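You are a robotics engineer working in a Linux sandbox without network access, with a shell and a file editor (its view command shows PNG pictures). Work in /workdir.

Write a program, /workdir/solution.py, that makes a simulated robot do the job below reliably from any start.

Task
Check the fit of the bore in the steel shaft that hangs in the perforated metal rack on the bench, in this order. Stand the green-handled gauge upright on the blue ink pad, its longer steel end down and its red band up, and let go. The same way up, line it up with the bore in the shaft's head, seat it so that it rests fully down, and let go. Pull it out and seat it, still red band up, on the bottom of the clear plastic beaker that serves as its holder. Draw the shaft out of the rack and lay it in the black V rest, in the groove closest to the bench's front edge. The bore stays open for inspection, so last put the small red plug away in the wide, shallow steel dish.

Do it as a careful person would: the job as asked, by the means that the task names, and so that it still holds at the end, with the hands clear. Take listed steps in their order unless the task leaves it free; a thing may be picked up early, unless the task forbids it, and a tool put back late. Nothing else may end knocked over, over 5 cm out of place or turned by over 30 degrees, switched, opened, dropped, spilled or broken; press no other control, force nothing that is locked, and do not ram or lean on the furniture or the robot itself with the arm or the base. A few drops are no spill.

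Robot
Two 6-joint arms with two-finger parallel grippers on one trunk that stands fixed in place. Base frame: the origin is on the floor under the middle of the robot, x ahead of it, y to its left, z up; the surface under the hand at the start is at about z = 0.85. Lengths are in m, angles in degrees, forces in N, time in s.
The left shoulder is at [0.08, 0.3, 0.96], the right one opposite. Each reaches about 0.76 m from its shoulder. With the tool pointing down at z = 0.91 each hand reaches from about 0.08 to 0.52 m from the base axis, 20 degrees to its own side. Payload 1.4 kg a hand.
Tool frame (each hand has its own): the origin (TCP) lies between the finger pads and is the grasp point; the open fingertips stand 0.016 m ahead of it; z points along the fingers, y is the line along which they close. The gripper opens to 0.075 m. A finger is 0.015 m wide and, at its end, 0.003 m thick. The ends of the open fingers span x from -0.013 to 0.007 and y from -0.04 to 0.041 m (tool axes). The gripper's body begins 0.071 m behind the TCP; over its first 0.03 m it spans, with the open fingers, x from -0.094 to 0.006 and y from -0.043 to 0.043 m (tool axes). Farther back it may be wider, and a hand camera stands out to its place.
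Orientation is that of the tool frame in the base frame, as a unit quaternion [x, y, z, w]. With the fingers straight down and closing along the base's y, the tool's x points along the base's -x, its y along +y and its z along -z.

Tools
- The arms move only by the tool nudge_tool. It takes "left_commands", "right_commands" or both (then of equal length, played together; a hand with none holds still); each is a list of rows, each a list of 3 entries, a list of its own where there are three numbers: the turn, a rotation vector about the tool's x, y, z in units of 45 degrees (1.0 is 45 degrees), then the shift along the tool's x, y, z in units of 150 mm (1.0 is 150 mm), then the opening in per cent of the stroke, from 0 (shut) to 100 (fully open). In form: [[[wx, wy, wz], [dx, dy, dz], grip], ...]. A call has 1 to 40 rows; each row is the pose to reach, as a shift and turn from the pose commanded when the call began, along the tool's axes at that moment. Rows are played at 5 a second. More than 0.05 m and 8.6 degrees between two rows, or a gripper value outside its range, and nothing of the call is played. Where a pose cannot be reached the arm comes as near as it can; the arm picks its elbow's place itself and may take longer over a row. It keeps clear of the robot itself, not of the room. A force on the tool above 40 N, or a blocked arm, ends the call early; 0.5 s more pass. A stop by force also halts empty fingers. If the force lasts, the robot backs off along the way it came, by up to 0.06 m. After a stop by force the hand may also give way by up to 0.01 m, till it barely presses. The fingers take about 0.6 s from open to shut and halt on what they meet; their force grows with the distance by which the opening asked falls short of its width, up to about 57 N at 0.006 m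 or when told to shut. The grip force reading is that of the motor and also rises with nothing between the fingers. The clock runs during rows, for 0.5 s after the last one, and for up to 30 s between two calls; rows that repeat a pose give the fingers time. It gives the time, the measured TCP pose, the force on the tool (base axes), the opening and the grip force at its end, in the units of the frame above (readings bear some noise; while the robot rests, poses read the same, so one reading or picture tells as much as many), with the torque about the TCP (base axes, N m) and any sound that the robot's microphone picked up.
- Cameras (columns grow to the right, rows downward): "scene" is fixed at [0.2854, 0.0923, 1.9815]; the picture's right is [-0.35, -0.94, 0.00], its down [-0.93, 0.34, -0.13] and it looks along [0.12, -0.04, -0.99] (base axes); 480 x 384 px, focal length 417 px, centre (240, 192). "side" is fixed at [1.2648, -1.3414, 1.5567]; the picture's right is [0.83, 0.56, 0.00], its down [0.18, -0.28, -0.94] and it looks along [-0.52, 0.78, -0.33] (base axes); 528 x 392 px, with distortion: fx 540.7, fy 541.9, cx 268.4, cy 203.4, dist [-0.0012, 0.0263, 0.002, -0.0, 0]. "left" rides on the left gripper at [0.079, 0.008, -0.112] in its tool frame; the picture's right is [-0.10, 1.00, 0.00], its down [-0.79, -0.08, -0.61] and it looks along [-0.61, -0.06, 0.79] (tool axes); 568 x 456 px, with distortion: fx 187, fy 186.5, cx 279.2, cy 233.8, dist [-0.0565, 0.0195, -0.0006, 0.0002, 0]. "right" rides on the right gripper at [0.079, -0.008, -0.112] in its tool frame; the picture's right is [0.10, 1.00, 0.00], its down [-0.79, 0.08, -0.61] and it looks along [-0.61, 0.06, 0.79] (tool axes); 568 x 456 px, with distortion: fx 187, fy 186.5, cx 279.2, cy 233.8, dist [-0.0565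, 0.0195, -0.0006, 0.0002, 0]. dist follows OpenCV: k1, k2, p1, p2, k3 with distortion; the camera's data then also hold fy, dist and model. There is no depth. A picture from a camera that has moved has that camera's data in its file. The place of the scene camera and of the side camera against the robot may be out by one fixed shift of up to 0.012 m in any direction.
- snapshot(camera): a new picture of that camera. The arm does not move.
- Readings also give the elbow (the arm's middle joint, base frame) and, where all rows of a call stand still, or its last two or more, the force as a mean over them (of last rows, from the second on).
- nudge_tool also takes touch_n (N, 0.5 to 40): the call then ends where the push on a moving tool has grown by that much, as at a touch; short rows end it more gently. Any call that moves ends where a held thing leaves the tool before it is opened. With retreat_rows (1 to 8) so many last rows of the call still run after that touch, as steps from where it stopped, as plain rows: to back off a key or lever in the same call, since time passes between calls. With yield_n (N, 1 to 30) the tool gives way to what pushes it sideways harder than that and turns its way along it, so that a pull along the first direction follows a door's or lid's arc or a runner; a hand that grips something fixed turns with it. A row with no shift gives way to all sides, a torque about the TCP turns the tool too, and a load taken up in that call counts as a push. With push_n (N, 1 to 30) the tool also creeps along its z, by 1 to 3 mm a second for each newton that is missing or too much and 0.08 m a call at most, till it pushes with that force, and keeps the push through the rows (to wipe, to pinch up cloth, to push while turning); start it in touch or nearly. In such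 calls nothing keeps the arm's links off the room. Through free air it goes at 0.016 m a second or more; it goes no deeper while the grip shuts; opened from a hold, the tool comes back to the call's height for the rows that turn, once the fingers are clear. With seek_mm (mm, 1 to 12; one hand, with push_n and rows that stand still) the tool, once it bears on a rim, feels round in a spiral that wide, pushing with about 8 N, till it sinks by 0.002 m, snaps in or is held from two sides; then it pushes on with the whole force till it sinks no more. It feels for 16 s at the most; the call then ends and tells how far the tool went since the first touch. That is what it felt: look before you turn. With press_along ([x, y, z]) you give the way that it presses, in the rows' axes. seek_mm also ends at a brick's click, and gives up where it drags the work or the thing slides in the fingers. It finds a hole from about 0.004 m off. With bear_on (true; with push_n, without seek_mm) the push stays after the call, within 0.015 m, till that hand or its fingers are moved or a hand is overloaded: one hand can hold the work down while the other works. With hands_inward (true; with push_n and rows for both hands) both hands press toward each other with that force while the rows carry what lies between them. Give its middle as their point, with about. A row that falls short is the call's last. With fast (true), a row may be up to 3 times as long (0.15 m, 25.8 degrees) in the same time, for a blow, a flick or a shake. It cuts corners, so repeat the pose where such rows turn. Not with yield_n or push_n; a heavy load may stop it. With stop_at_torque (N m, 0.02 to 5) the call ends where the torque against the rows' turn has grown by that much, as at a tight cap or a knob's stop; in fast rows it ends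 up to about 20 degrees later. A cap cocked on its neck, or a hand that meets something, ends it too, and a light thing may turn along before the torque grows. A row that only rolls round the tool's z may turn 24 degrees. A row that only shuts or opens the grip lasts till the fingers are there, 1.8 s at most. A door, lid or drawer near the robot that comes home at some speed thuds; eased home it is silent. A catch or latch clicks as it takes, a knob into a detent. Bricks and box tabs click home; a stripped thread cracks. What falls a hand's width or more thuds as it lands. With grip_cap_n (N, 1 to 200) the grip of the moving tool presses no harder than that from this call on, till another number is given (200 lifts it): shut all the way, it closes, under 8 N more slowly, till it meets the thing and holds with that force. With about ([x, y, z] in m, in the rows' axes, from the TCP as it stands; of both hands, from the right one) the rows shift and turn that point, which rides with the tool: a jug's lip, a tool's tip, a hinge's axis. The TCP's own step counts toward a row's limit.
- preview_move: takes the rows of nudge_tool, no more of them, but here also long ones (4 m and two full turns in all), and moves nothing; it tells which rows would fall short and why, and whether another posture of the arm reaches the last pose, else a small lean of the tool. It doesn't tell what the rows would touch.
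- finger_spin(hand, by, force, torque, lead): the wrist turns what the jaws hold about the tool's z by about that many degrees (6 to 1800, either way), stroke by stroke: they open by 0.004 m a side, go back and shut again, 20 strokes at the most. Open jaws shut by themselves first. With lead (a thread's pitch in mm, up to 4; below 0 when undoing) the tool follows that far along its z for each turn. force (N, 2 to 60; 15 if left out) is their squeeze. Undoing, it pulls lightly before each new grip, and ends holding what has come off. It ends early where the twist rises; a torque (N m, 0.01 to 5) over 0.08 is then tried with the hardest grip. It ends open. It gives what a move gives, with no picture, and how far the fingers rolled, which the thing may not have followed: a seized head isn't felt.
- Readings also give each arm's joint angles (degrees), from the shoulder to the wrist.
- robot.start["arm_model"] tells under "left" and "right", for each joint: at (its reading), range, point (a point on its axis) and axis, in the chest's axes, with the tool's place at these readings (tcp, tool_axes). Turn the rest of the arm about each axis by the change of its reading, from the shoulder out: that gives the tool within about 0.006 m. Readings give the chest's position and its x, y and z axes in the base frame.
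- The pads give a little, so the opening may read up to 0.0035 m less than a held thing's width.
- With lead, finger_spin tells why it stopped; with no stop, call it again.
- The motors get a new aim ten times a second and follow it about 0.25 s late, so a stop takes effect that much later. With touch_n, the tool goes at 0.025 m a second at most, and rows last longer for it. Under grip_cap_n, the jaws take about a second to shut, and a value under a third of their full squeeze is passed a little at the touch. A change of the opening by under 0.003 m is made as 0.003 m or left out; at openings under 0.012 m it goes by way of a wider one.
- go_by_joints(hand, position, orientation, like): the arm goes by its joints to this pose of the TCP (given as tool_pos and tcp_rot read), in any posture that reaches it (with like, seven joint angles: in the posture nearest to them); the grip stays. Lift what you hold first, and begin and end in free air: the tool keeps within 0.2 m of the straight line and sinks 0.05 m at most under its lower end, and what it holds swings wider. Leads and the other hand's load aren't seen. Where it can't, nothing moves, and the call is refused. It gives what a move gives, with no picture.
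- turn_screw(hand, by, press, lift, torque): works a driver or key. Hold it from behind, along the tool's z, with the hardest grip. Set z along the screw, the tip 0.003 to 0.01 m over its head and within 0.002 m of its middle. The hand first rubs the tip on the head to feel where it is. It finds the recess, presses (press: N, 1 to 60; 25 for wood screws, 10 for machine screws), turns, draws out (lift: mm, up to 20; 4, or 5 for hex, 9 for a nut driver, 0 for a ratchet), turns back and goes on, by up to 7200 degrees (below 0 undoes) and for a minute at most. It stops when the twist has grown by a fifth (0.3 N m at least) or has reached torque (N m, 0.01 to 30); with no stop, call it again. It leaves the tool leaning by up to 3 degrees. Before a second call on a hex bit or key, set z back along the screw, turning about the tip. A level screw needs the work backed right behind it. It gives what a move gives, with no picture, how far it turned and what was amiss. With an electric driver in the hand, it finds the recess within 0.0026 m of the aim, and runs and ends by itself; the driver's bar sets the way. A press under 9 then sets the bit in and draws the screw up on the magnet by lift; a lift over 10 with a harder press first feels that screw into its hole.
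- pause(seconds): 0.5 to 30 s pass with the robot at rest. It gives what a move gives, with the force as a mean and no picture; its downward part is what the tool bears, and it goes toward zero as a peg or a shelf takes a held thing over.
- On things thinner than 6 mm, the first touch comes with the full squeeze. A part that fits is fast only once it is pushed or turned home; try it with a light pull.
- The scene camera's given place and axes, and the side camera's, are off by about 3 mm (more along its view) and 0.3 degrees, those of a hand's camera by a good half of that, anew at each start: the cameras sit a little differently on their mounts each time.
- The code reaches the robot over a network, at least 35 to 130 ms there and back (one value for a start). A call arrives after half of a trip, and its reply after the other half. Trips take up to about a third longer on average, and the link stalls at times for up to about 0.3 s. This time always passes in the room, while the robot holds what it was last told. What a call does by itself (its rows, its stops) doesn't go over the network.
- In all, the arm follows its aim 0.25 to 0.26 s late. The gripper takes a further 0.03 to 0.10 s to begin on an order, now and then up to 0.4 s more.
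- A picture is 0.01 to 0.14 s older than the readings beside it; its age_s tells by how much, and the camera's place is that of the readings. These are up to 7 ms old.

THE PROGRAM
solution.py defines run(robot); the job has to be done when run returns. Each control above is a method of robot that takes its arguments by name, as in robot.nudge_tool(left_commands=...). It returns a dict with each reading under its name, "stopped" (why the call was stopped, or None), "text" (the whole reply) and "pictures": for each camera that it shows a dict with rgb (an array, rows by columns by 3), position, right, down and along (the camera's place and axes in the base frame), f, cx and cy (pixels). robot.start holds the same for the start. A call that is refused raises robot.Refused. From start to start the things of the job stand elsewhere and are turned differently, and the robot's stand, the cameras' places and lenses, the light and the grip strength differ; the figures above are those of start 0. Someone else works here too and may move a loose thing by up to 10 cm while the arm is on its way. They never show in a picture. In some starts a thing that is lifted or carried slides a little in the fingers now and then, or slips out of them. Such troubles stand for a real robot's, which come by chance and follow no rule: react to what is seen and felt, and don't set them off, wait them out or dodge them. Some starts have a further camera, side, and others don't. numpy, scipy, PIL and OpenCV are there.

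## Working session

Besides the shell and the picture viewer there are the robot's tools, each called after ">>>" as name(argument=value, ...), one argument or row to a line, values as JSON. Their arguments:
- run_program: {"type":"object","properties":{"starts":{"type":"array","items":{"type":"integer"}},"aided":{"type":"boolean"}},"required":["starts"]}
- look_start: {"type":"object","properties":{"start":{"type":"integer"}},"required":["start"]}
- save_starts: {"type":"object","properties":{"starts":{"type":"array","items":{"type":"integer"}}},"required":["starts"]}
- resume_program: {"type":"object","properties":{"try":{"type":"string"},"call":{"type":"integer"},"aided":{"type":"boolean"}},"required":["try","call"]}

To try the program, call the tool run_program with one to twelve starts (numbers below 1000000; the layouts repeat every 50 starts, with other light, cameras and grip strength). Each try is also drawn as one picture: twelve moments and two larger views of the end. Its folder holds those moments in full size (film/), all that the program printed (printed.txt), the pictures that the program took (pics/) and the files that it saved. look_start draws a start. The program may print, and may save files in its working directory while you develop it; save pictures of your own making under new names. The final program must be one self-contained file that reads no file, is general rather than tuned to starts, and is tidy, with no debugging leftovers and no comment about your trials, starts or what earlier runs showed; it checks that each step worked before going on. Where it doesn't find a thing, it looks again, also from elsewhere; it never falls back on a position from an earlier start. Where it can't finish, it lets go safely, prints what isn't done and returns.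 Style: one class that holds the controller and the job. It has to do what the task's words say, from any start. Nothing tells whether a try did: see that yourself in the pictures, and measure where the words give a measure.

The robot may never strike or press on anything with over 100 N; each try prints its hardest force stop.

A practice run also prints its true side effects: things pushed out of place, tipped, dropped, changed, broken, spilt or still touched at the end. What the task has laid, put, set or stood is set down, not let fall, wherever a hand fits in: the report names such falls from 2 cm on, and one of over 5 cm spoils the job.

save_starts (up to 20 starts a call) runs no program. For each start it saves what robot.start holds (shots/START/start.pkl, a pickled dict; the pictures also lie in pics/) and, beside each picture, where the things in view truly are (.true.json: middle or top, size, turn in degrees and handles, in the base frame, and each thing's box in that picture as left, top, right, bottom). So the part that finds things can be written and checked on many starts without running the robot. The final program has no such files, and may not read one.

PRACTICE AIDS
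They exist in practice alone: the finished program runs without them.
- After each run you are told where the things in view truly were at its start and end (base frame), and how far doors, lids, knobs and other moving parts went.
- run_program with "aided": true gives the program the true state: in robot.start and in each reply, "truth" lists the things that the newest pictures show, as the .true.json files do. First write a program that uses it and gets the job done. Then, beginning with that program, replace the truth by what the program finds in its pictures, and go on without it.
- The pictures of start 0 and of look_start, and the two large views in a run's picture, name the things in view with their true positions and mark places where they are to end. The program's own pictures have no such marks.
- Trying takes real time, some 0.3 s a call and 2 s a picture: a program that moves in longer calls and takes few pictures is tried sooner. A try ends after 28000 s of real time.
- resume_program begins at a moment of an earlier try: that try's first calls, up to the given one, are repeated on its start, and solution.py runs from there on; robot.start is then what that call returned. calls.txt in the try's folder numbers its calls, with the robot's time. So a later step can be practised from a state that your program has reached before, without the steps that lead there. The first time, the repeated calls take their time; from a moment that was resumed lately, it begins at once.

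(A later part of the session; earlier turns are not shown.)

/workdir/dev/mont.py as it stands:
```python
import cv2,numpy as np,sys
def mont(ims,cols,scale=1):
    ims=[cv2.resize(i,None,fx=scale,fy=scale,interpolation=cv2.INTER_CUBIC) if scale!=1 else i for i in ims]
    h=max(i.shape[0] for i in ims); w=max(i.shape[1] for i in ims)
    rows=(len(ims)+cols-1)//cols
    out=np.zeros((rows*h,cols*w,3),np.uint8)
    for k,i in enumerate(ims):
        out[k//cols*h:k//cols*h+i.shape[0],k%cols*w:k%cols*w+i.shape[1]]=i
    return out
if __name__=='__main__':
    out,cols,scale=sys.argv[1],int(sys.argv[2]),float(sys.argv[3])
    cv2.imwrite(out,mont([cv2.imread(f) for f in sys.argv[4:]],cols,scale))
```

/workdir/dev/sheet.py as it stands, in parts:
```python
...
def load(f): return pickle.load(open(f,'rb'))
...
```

View /workdir/v/a.png

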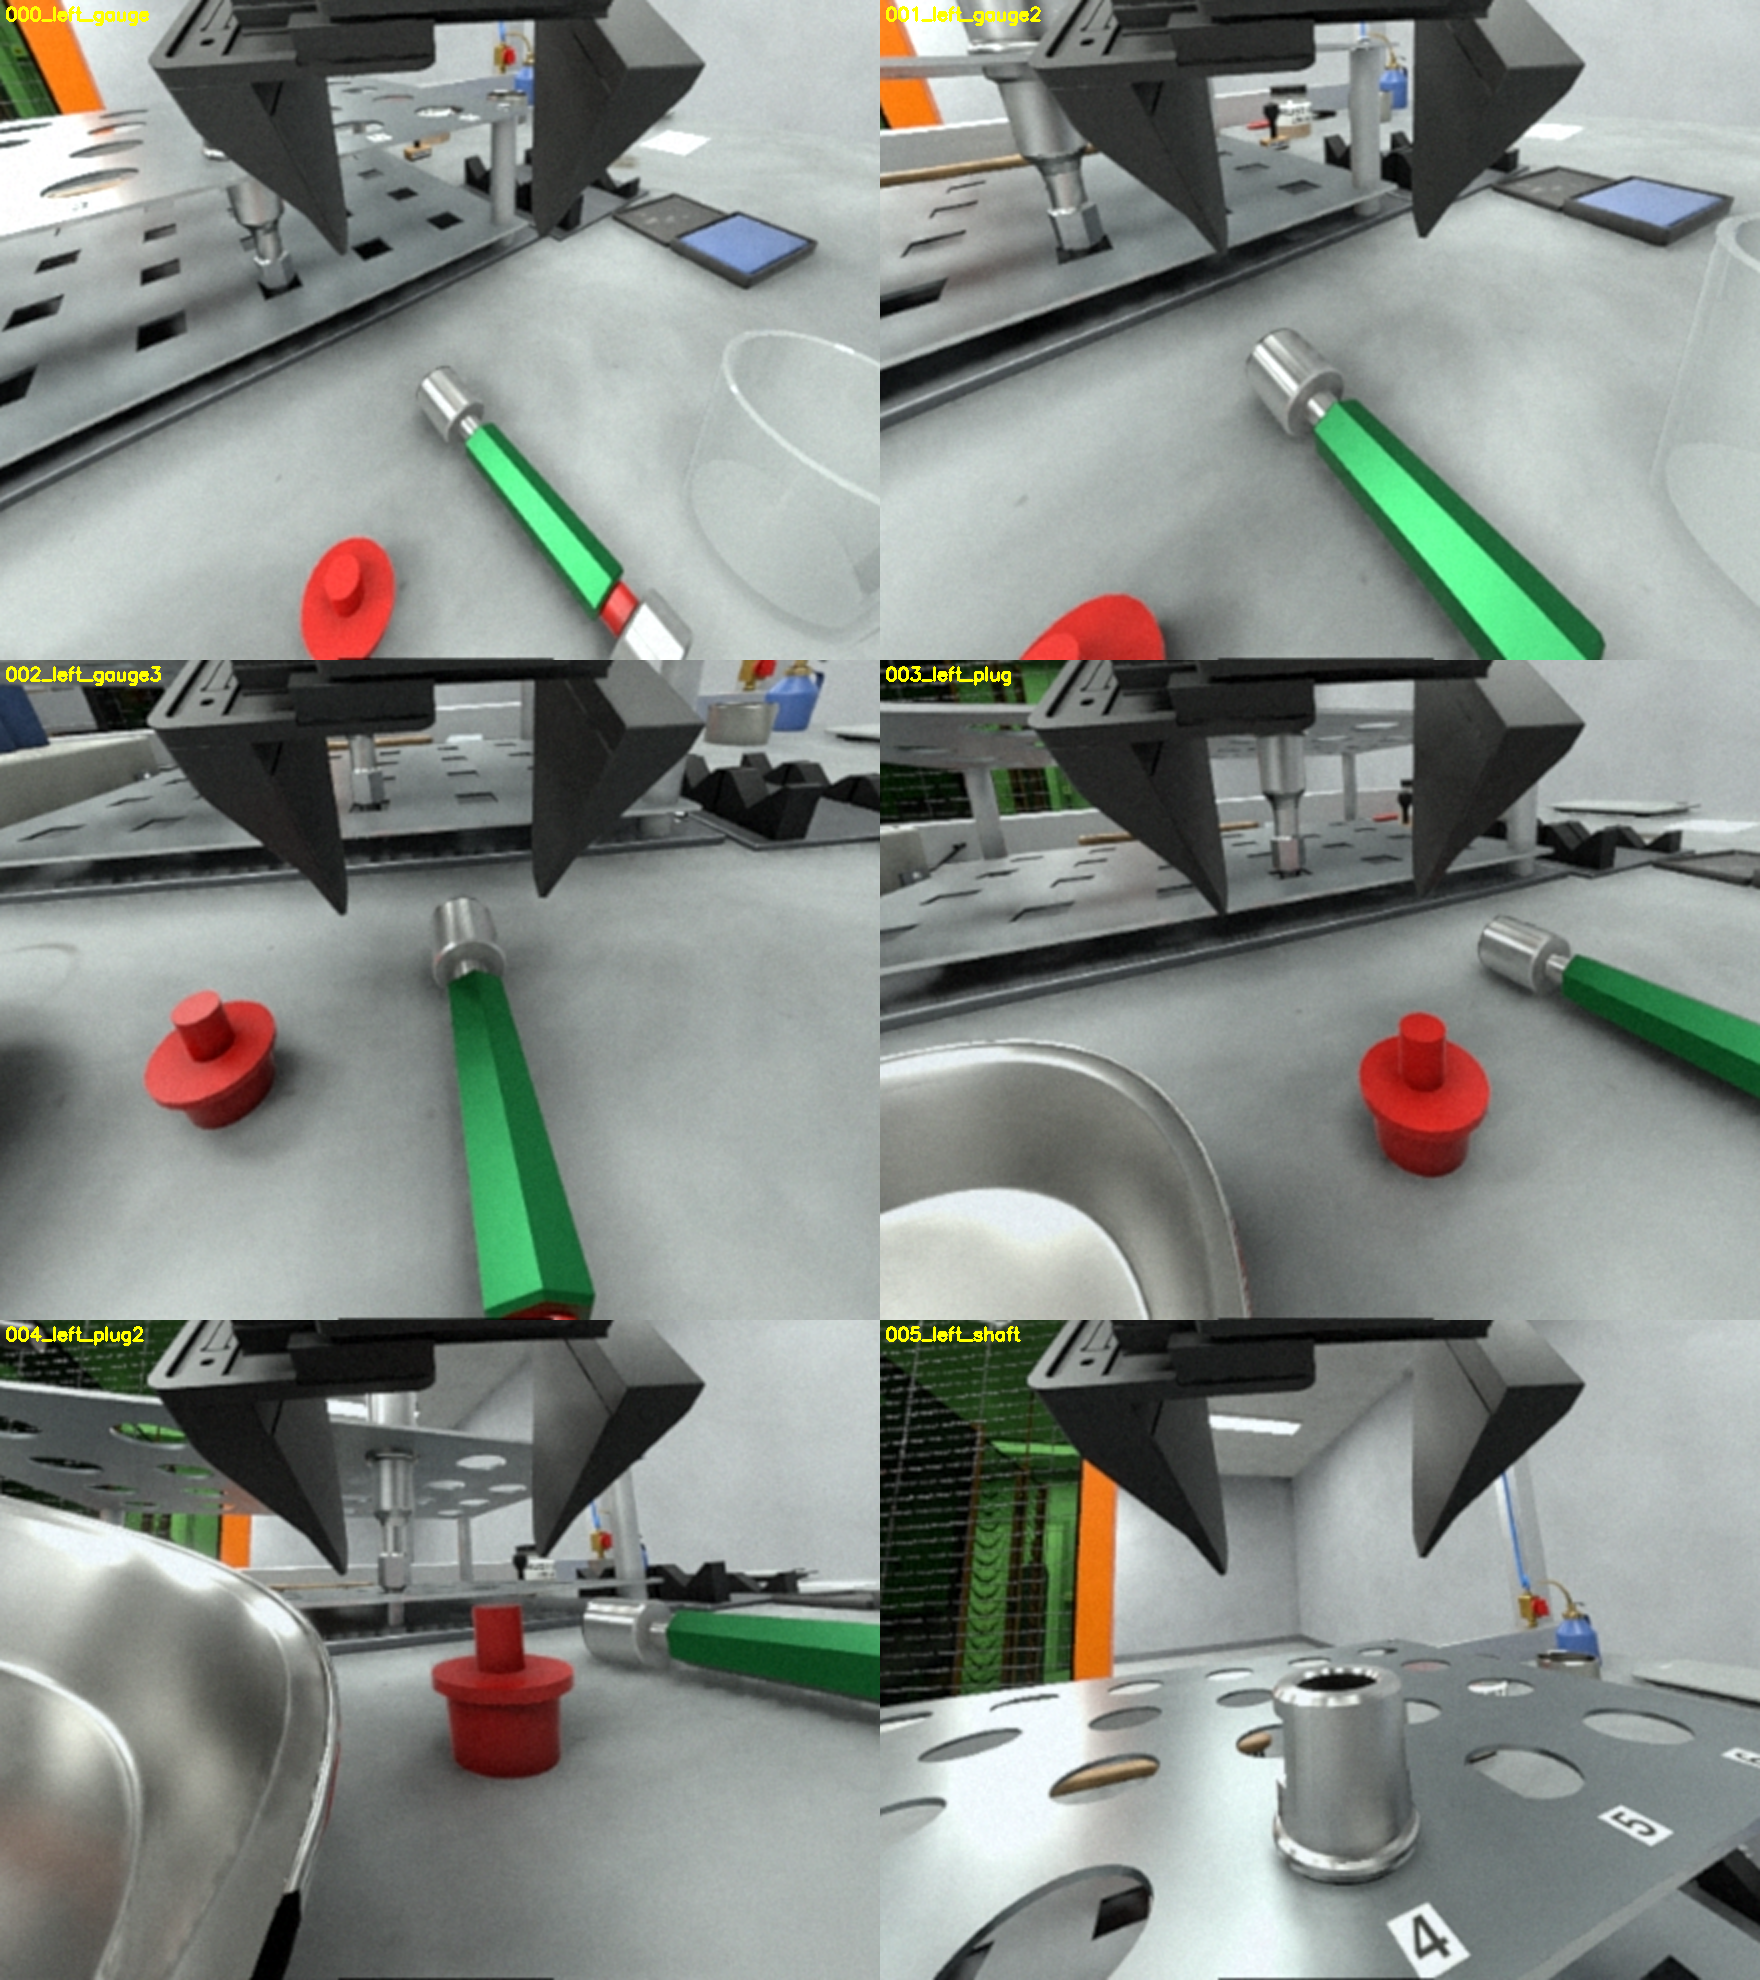

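View /workdir/v/b.png

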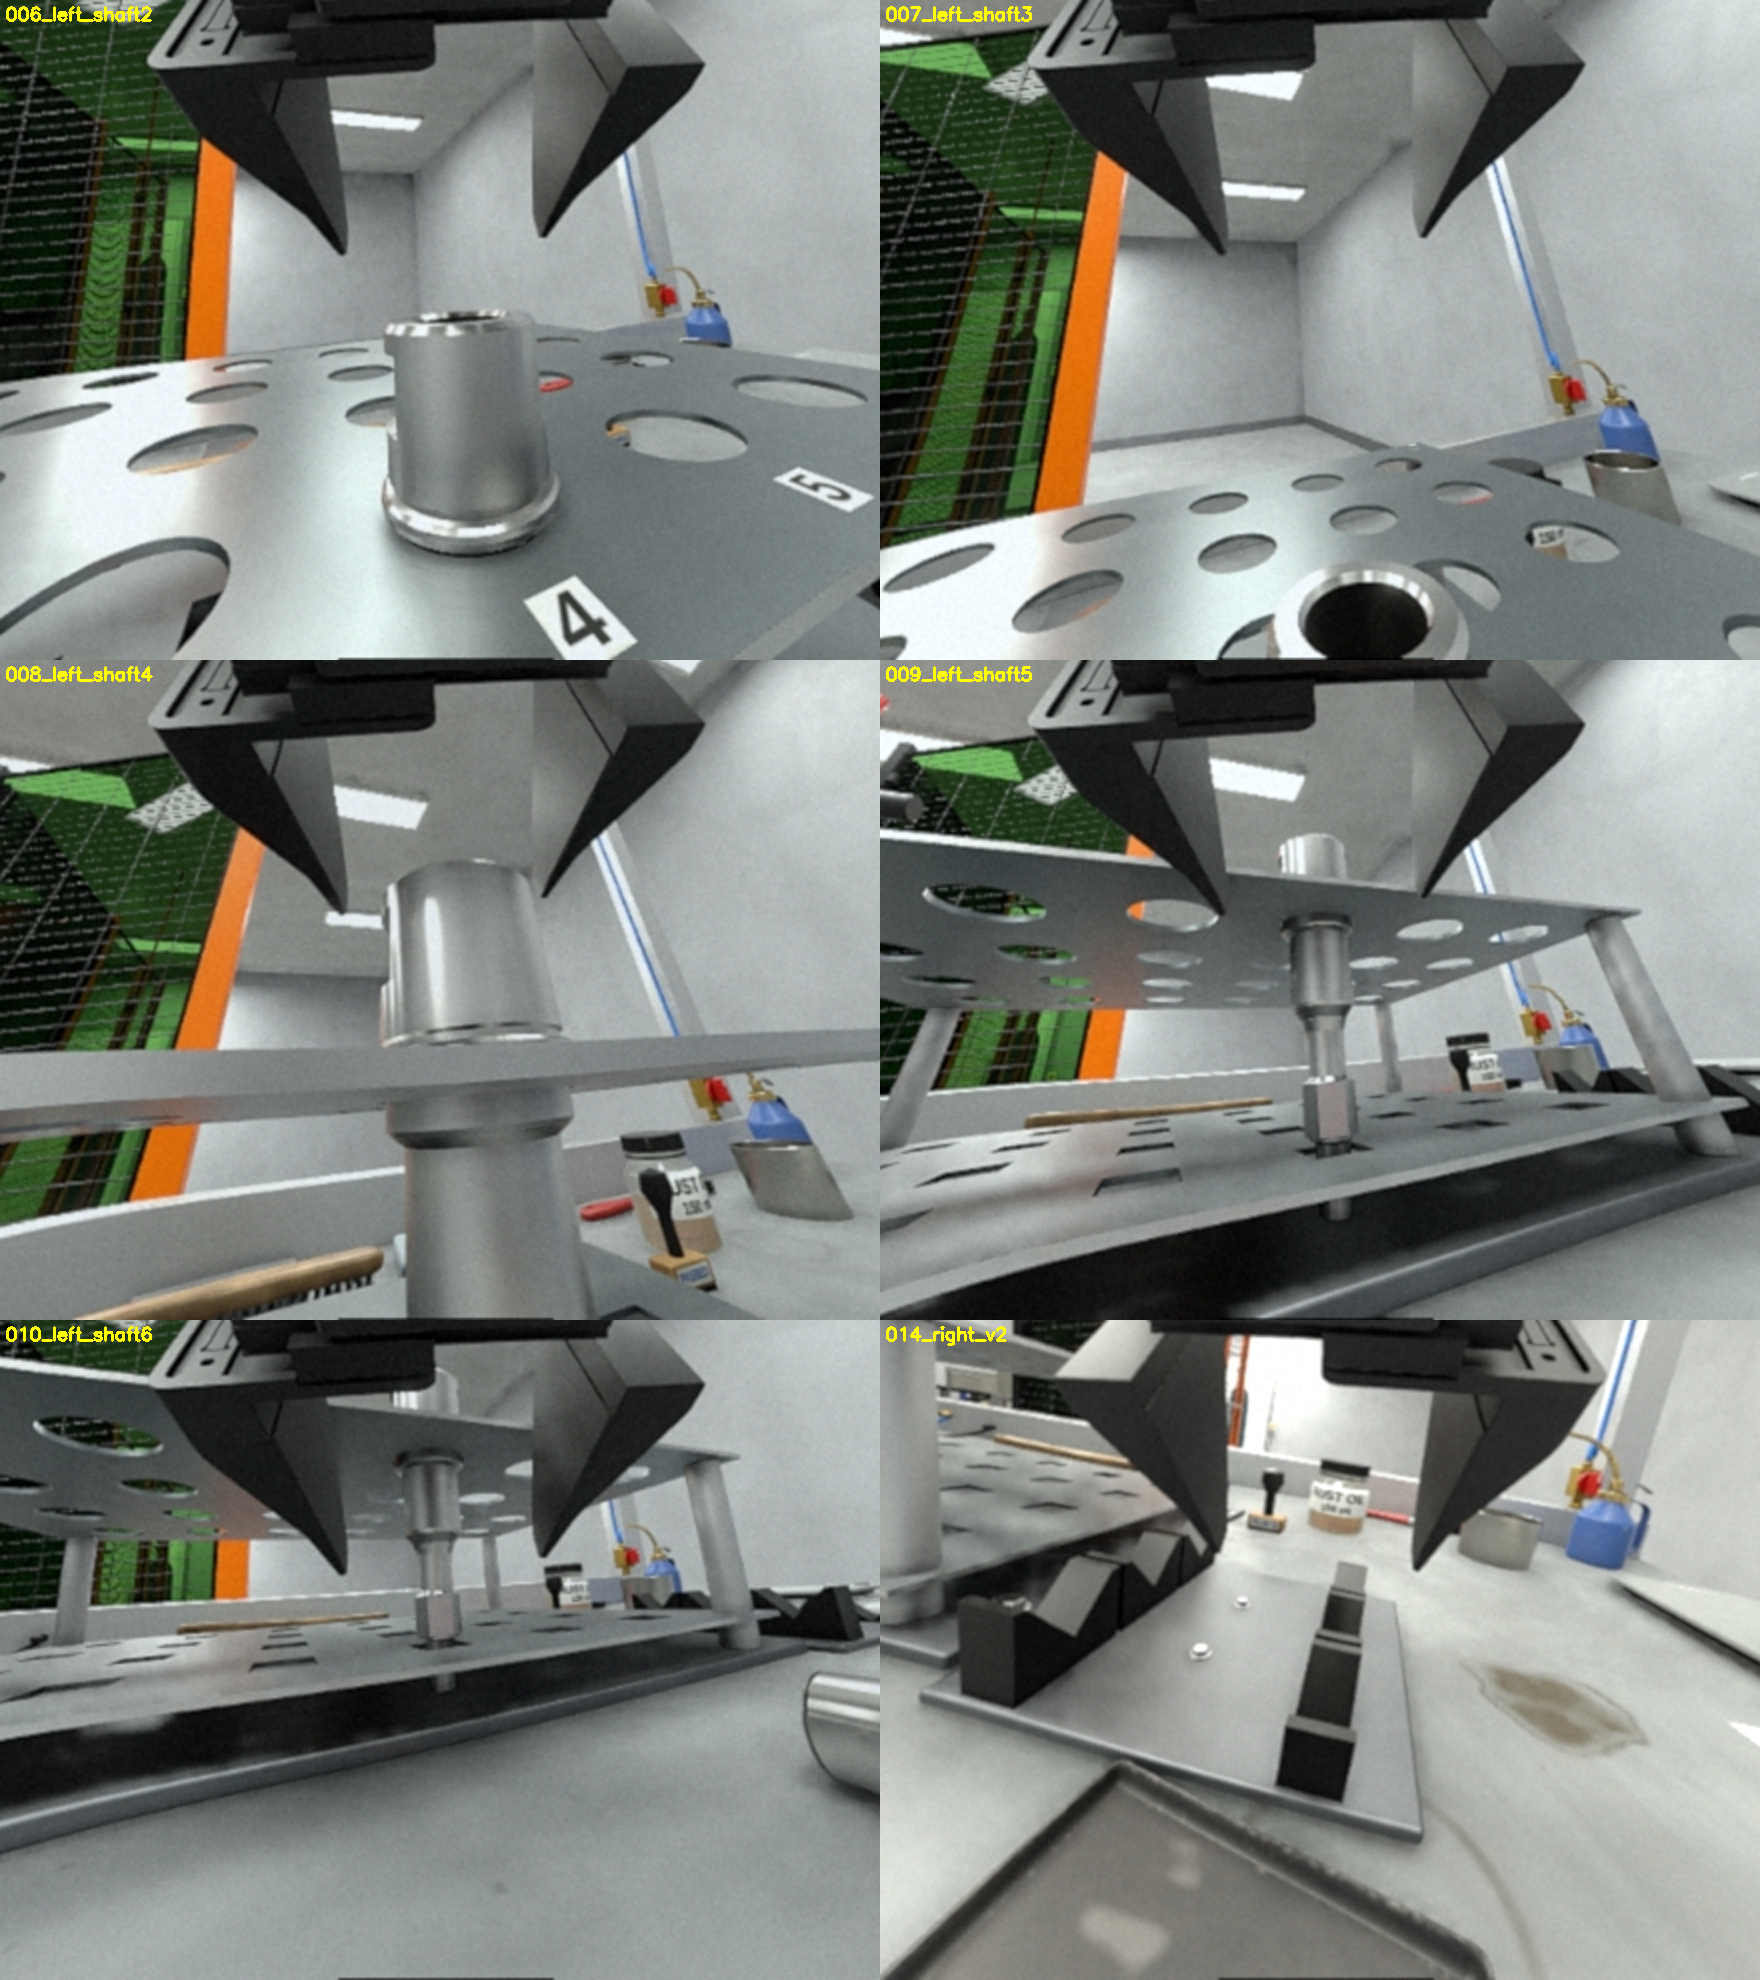

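```bash
cd /workdir; python3 - <<'E'
import pickle,glob
for f in sorted(glob.glob('runs/006_start0/snap*.pkl')):
    r=pickle.load(open(f,'rb'))
    T=r['truth']; T=T['things'] if isinstance(T,dict) else T
    print(f[-25:],r['read']['time'],[(t['name'][:9],t.get('centre'),t.get('yaw'),t.get('size')) for t in T if t['name'] in('green plug gauge','steel parts dish')])
print(r['truth'])
E
python3 dev/mont.py v/a.png 1 1 runs/006_start0/film.png
```

```text
0/snap_000_left_gauge.pkl 9.8 [('green plu', [0.447, 0.03, 0.863], -90.0, [0.028, 0.027, 0.137]), ('steel par', [0.42, 0.237, 0.871], 101.0, [0.15, 0.146, 0.042])]
/snap_001_left_gauge2.pkl 11.3 [('green plu', [0.447, 0.03, 0.863], -90.0, [0.028, 0.027, 0.137]), ('steel par', [0.42, 0.237, 0.871], 101.0, [0.15, 0.146, 0.042])]
/snap_002_left_gauge3.pkl 13.1 [('green plu', [0.447, 0.03, 0.863], -90.0, [0.028, 0.027, 0.137]), ('steel par', [0.42, 0.237, 0.871], 101.0, [0.15, 0.146, 0.042])]
t0/snap_003_left_plug.pkl 14.7 [('green plu', [0.447, 0.017, 0.864], -90.0, [0.028, 0.027, 0.137]), ('steel par', [0.42, 0.237, 0.871], 101.0, [0.15, 0.146, 0.042])]
0/snap_004_left_plug2.pkl 16.1 [('green plu', [0.447, 0.017, 0.864], -90.0, [0.028, 0.027, 0.137]), ('steel par', [0.414, 0.231, 0.883], 104.0, [0.15, 0.146, 0.042])]
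0/snap_005_left_shaft.pkl 20.0 [('green plu', [0.447, 0.017, 0.864], -90.0, [0.028, 0.027, 0.137]), ('steel par', [0.419, 0.238, 0.871], 103.0, [0.15, 0.146, 0.042])]
/snap_006_left_shaft2.pkl 21.0 [('green plu', [0.447, 0.017, 0.864], -90.0, [0.028, 0.027, 0.137]), ('steel par', [0.419, 0.238, 0.871], 103.0, [0.15, 0.146, 0.042])]
/snap_007_left_shaft3.pkl 22.6 [('green plu', [0.447, 0.017, 0.864], -90.0, [0.028, 0.027, 0.137]), ('steel par', [0.419, 0.238, 0.871], 103.0, [0.15, 0.146, 0.042])]
/snap_008_left_shaft4.pkl 24.0 [('green plu', [0.447, 0.017, 0.864], -90.0, [0.028, 0.027, 0.137]), ('steel par', [0.419, 0.238, 0.871], 103.0, [0.15, 0.146, 0.042])]
/snap_009_left_shaft5.pkl 27.0 [('green plu', [0.447, 0.017, 0.864], -90.0, [0.028, 0.027, 0.137]), ('steel par', [0.419, 0.238, 0.871], 103.0, [0.15, 0.146, 0.042])]
/snap_010_left_shaft6.pkl 28.5 [('green plu', [0.447, 0.017, 0.864], -90.0, [0.028, 0.027, 0.137]), ('steel par', [0.419, 0.238, 0.871], 103.0, [0.15, 0.146, 0.042])]
tart0/snap_011_side_s.pkl 28.5 [('green plu', [0.447, 0.017, 0.864], -90.0, [0.028, 0.027, 0.137]), ('steel par', [0.419, 0.238, 0.871], 103.0, [0.15, 0.146, 0.042])]
art0/snap_012_scene_s.pkl 28.5 [('green plu', [0.447, 0.017, 0.864], -90.0, [0.028, 0.027, 0.137]), ('steel par', [0.419, 0.238, 0.871], 103.0, [0.15, 0.146, 0.042])]
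art0/snap_013_right_v.pkl 35.3 [('green plu', [0.447, 0.017, 0.864], -90.0, [0.028, 0.027, 0.137]), ('steel par', [0.419, 0.238, 0.871], 103.0, [0.15, 0.146, 0.042])]
rt0/snap_014_right_v2.pkl 36.7 [('green plu', [0.447, 0.017, 0.864], -90.0, [0.028, 0.027, 0.137]), ('steel par', [0.419, 0.238, 0.871], 103.0, [0.15, 0.146, 0.042])]
[{'name': 'green plug gauge', 'centre': [0.447, 0.017, 0.864], 'size': [0.028, 0.027, 0.137], 'yaw': -90.0, 'tilt': 90, 'foot_top_z': [0.845, 0.883]}, {'name': 'ink pad', 'top': [0.459, -0.286, 0.864], 'size': [0.096, 0.058], 'yaw': -101.0}, {'name': 'shaft bore at A4', 'top': [0.65, 0.082, 0.999], 'size': [0.028, 0.028], 'yaw': -90.0}, {'name': 'beaker', 'top': [0.373, -0.048, 0.854], 'size': [0.041, 0.041], 'yaw': -59.0}, {'name': 'steel shaft', 'centre': [0.65, 0.082, 0.948], 'size': [0.047, 0.047, 0.18], 'yaw': -16.0, 'tilt': 0, 'foot_top_z': [0.858, 1.038]}, {'name': 'black V rest front groove', 'top': [0.61, -0.25, 0.868], 'size': [0.19, 0.05], 'yaw': -90.0}, {'name': 'red bore plug', 'centre': [0.457, 0.109, 0.867], 'size': [0.034, 0.034, 0.034], 'yaw': 150.0, 'tilt': 0, 'foot_top_z': [0.85, 0.884]}, {'name': 'steel parts dish', 'centre': [0.419, 0.238, 0.871], 'size': [0.15, 0.146, 0.042], 'yaw': 103.0, 'tilt': 0, 'foot_top_z': [0.85, 0.892]}, {'name': 'ink pad', 'centre': [0.495, -0.293, 0.858], 'size': [0.11, 0.144, 0.016], 'yaw': -101.0, 'tilt': 0, 'foot_top_z': [0.85, 0.866]}, {'name': 'right bench drawer', 'centre': [0.483, -0.379, 0.74], 'handles': [[0.304, -0.38, 0.75]], 'moves': 'slides', 'axis': [-1.0, 0.0, 0.0], 'now': 0.0, 'shut_open': [0.0, 0.34]}, {'name': 'inspection stamp', 'centre': [0.905, -0.205, 0.887], 'size': [0.042, 0.028, 0.074], 'yaw': -90.0, 'tilt': 0, 'foot_top_z': [0.85, 0.924]}, {'name': 'route card', 'centre':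 [0.66, -0.6, 0.85], 'size': [0.127, 0.076, 0.0], 'yaw': -86.0, 'tilt': 0, 'foot_top_z': [0.85, 0.85]}, {'name': 'black jar lid', 'centre': [0.97, -0.28, 0.934], 'size': [0.065, 0.064, 0.015], 'yaw': -90.0, 'tilt': 0, 'foot_top_z': [0.926, 0.941]}, {'name': 'plastic beaker', 'centre': [0.373, -0.048, 0.893], 'size': [0.068, 0.066, 0.085], 'yaw': -59.0, 'tilt': 0, 'foot_top_z': [0.85, 0.935]}, {'name': 'rust oil jar', 'centre': [0.97, -0.28, 0.894], 'size': [0.076, 0.076, 0.088], 'yaw': -90.0, 'tilt': 0, 'foot_top_z': [0.85, 0.938]}, {'name': 'leak tester start button', 'centre': [0.61, 0.578, 0.886], 'handles': [[0.606, 0.578, 0.886]], 'moves': 'slides', 'axis': [1.0, 0.0, 0.0], 'now': -0.0, 'shut_open': [0.0, 0.004]}]
```

View /workdir/runs/006_start0/film.png

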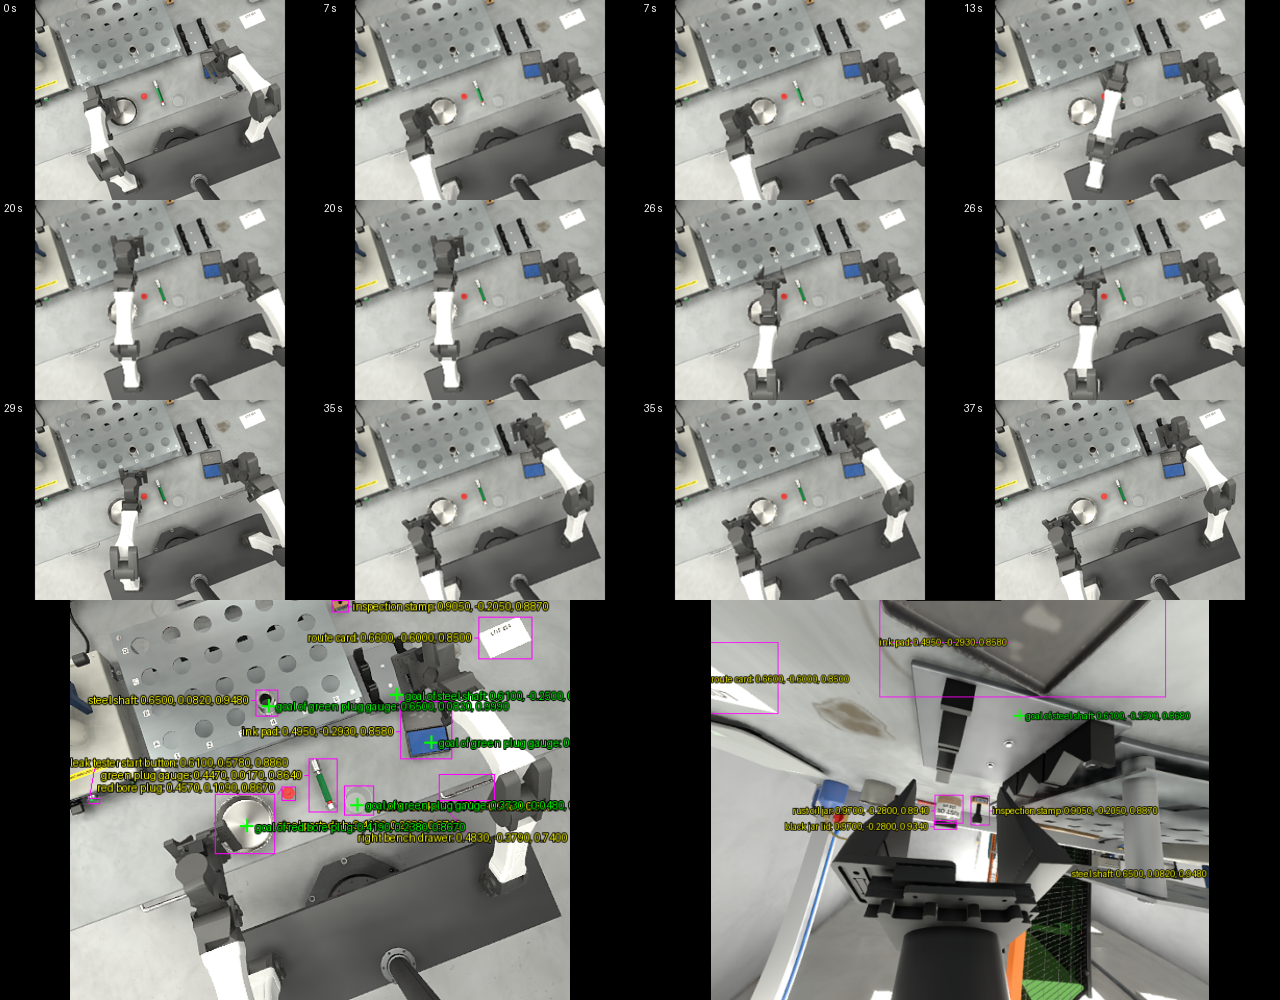

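```bash
cd /workdir; cat > dev/cam.py <<'E'
import numpy as np, cv2, pickle, json, glob
from lib import *
class Cam:
    def __init__(s,pic):
        s.rgb=np.asarray(pic['rgb']); s.p=np.array(pic['position'],float)
        s.R=Rot.from_matrix(np.array([pic['right'],pic['down'],pic['along']]).T).as_matrix()
        s.fx=pic['f']; s.fy=pic.get('fy',pic['f']); s.cx=pic['cx']; s.cy=pic['cy']; s.dist=np.array(pic.get('dist',np.zeros(5)),float)
        s.K=np.array([[s.fx,0,s.cx],[0,s.fy,s.cy],[0,0,1.]])
    def proj(s,P,off=-0.5):
        c=(np.asarray(P,float)-s.p)@s.R
        z=np.maximum(c[...,2],1e-6); x=c[...,0]/z; y=c[...,1]/z; r2=x*x+y*y
        k1,k2,p1,p2,k3=s.dist; f=1+r2*(k1+r2*(k2+r2*k3))
        xd=x*f+2*p1*x*y+p2*(r2+2*x*x); yd=y*f+p1*(r2+2*y*y)+2*p2*x*y
        return np.stack([s.fx*xd+s.cx+off,s.fy*yd+s.cy+off],-1)
    def ray(s,uv,off=-0.5):
        uv=np.asarray(uv,float)-off; n=cv2.undistortPointsIter(uv.reshape(-1,1,2),s.K,s.dist,None,None,(3,30,1e-9)).reshape(-1,2)
        d=np.c_[n,np.ones(len(n))]@s.R.T; d/=np.linalg.norm(d,axis=1)[:,None]
        return d.reshape(uv.shape[:-1]+(3,))
    def on(s,uv,z):
        d=s.ray(uv); return s.p+d*((z-s.p[2])/d[...,2])[...,None]
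    def ortho(s,z,x0,x1,y0,y1,res):
        # rows: x falling, cols: y falling
        X,Y=np.meshgrid(np.arange(x1,x0,-res),np.arange(y1,y0,-res),indexing='ij')
        uv=s.proj(np.stack([X,Y,np.full_like(X,z)],-1)).astype(np.float32)
        return cv2.remap(s.rgb,uv[...,0],uv[...,1],cv2.INTER_CUBIC)
def start(s):
    d=pickle.load(open(f'/workdir/shots/{s}/start.pkl','rb')); T={}
    for f in glob.glob(f'/workdir/shots/{s}/pics/*.true.json'):
        T.update(truth(json.load(open(f))['things']))
    return d,T
def truth(things):
    T={}
    for t in things:
        n=t['name']+('_top' if 'top' in t else '')
        if n.startswith('shaft bore'): n='bore'
        t=dict(t); t['c']=np.array(t.get('centre',t.get('top'))); T[n]=t
    return T
def save(f,rgb): cv2.imwrite(f,np.ascontiguousarray(rgb[...,::-1]))
E
cat > /tmp/t.py <<'E'
import sys; sys.path.insert(0,'/workdir/dev')
from cam import *
outs=[]
for z in [0.985,0.87]:
    acc=[]
    for s in range(50):
        d,T=start(s); c=Cam(d['pictures']['scene']); b=T['bore']['c']
        acc.append(c.ortho(z,b[0]-0.35,b[0]+0.35,b[1]-0.55,b[1]+0.55,0.001))
    outs.append(np.median(acc,0).astype(np.uint8))
save('/workdir/v/a.png',np.vstack(outs))
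E
python3 /tmp/t.py
```

```text
(no output)
```

View /workdir/v/a.png

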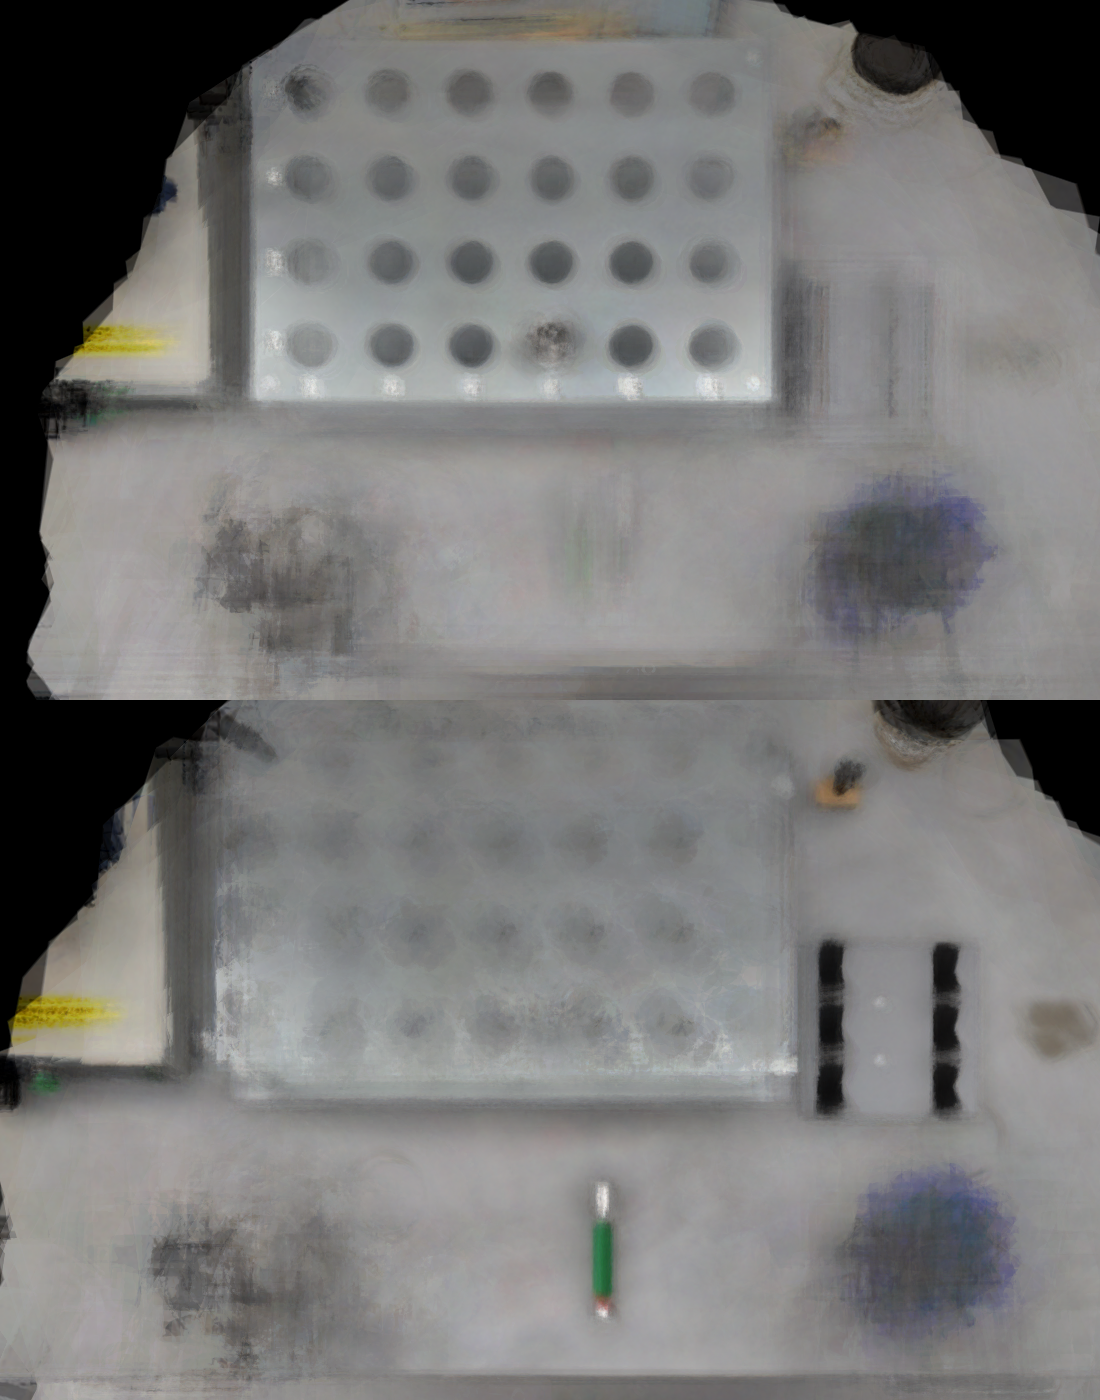

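```bash
cd /workdir; cat > /tmp/t.py <<'E'
import sys; sys.path.insert(0,'/workdir/dev')
from cam import *
from mont import mont
b=np.array([0.65,0.082,0.98])
th=np.linspace(0,2*np.pi,40)
circ=np.stack([np.cos(th),np.sin(th),0*th],1)
ims=[]
for f in sorted(glob.glob('runs/006_start0/snap_00[5-7]*.pkl'))+sorted(glob.glob('runs/005_start0/snap_00[7-9]*.pkl')):
    r=pickle.load(open(f,'rb')); c=Cam(r['pic']); im=cv2.resize(c.rgb,None,fx=2,fy=2,interpolation=cv2.INTER_CUBIC)
    def draw(P,col):
        if (((P-c.p)@c.R)[:,2]<0.02).any(): return
        uv=c.proj(P)*2+0.5
        cv2.polylines(im,[np.int32(uv*8)],False,col,1,cv2.LINE_AA,3)
    for i in range(4):
        for j in range(-2,4):
            draw(b+[0.085*i,0.08*j,0]+0.0215*circ,(255,0,0))
    draw([0.65,0.082,1.038]+0.014*circ,(0,255,0))
    ims.append(im[:560,120:1000][::-1,::-1])
save('v/a.png',mont(ims,2))
E
python3 /tmp/t.py
```

```text
(no output)
```

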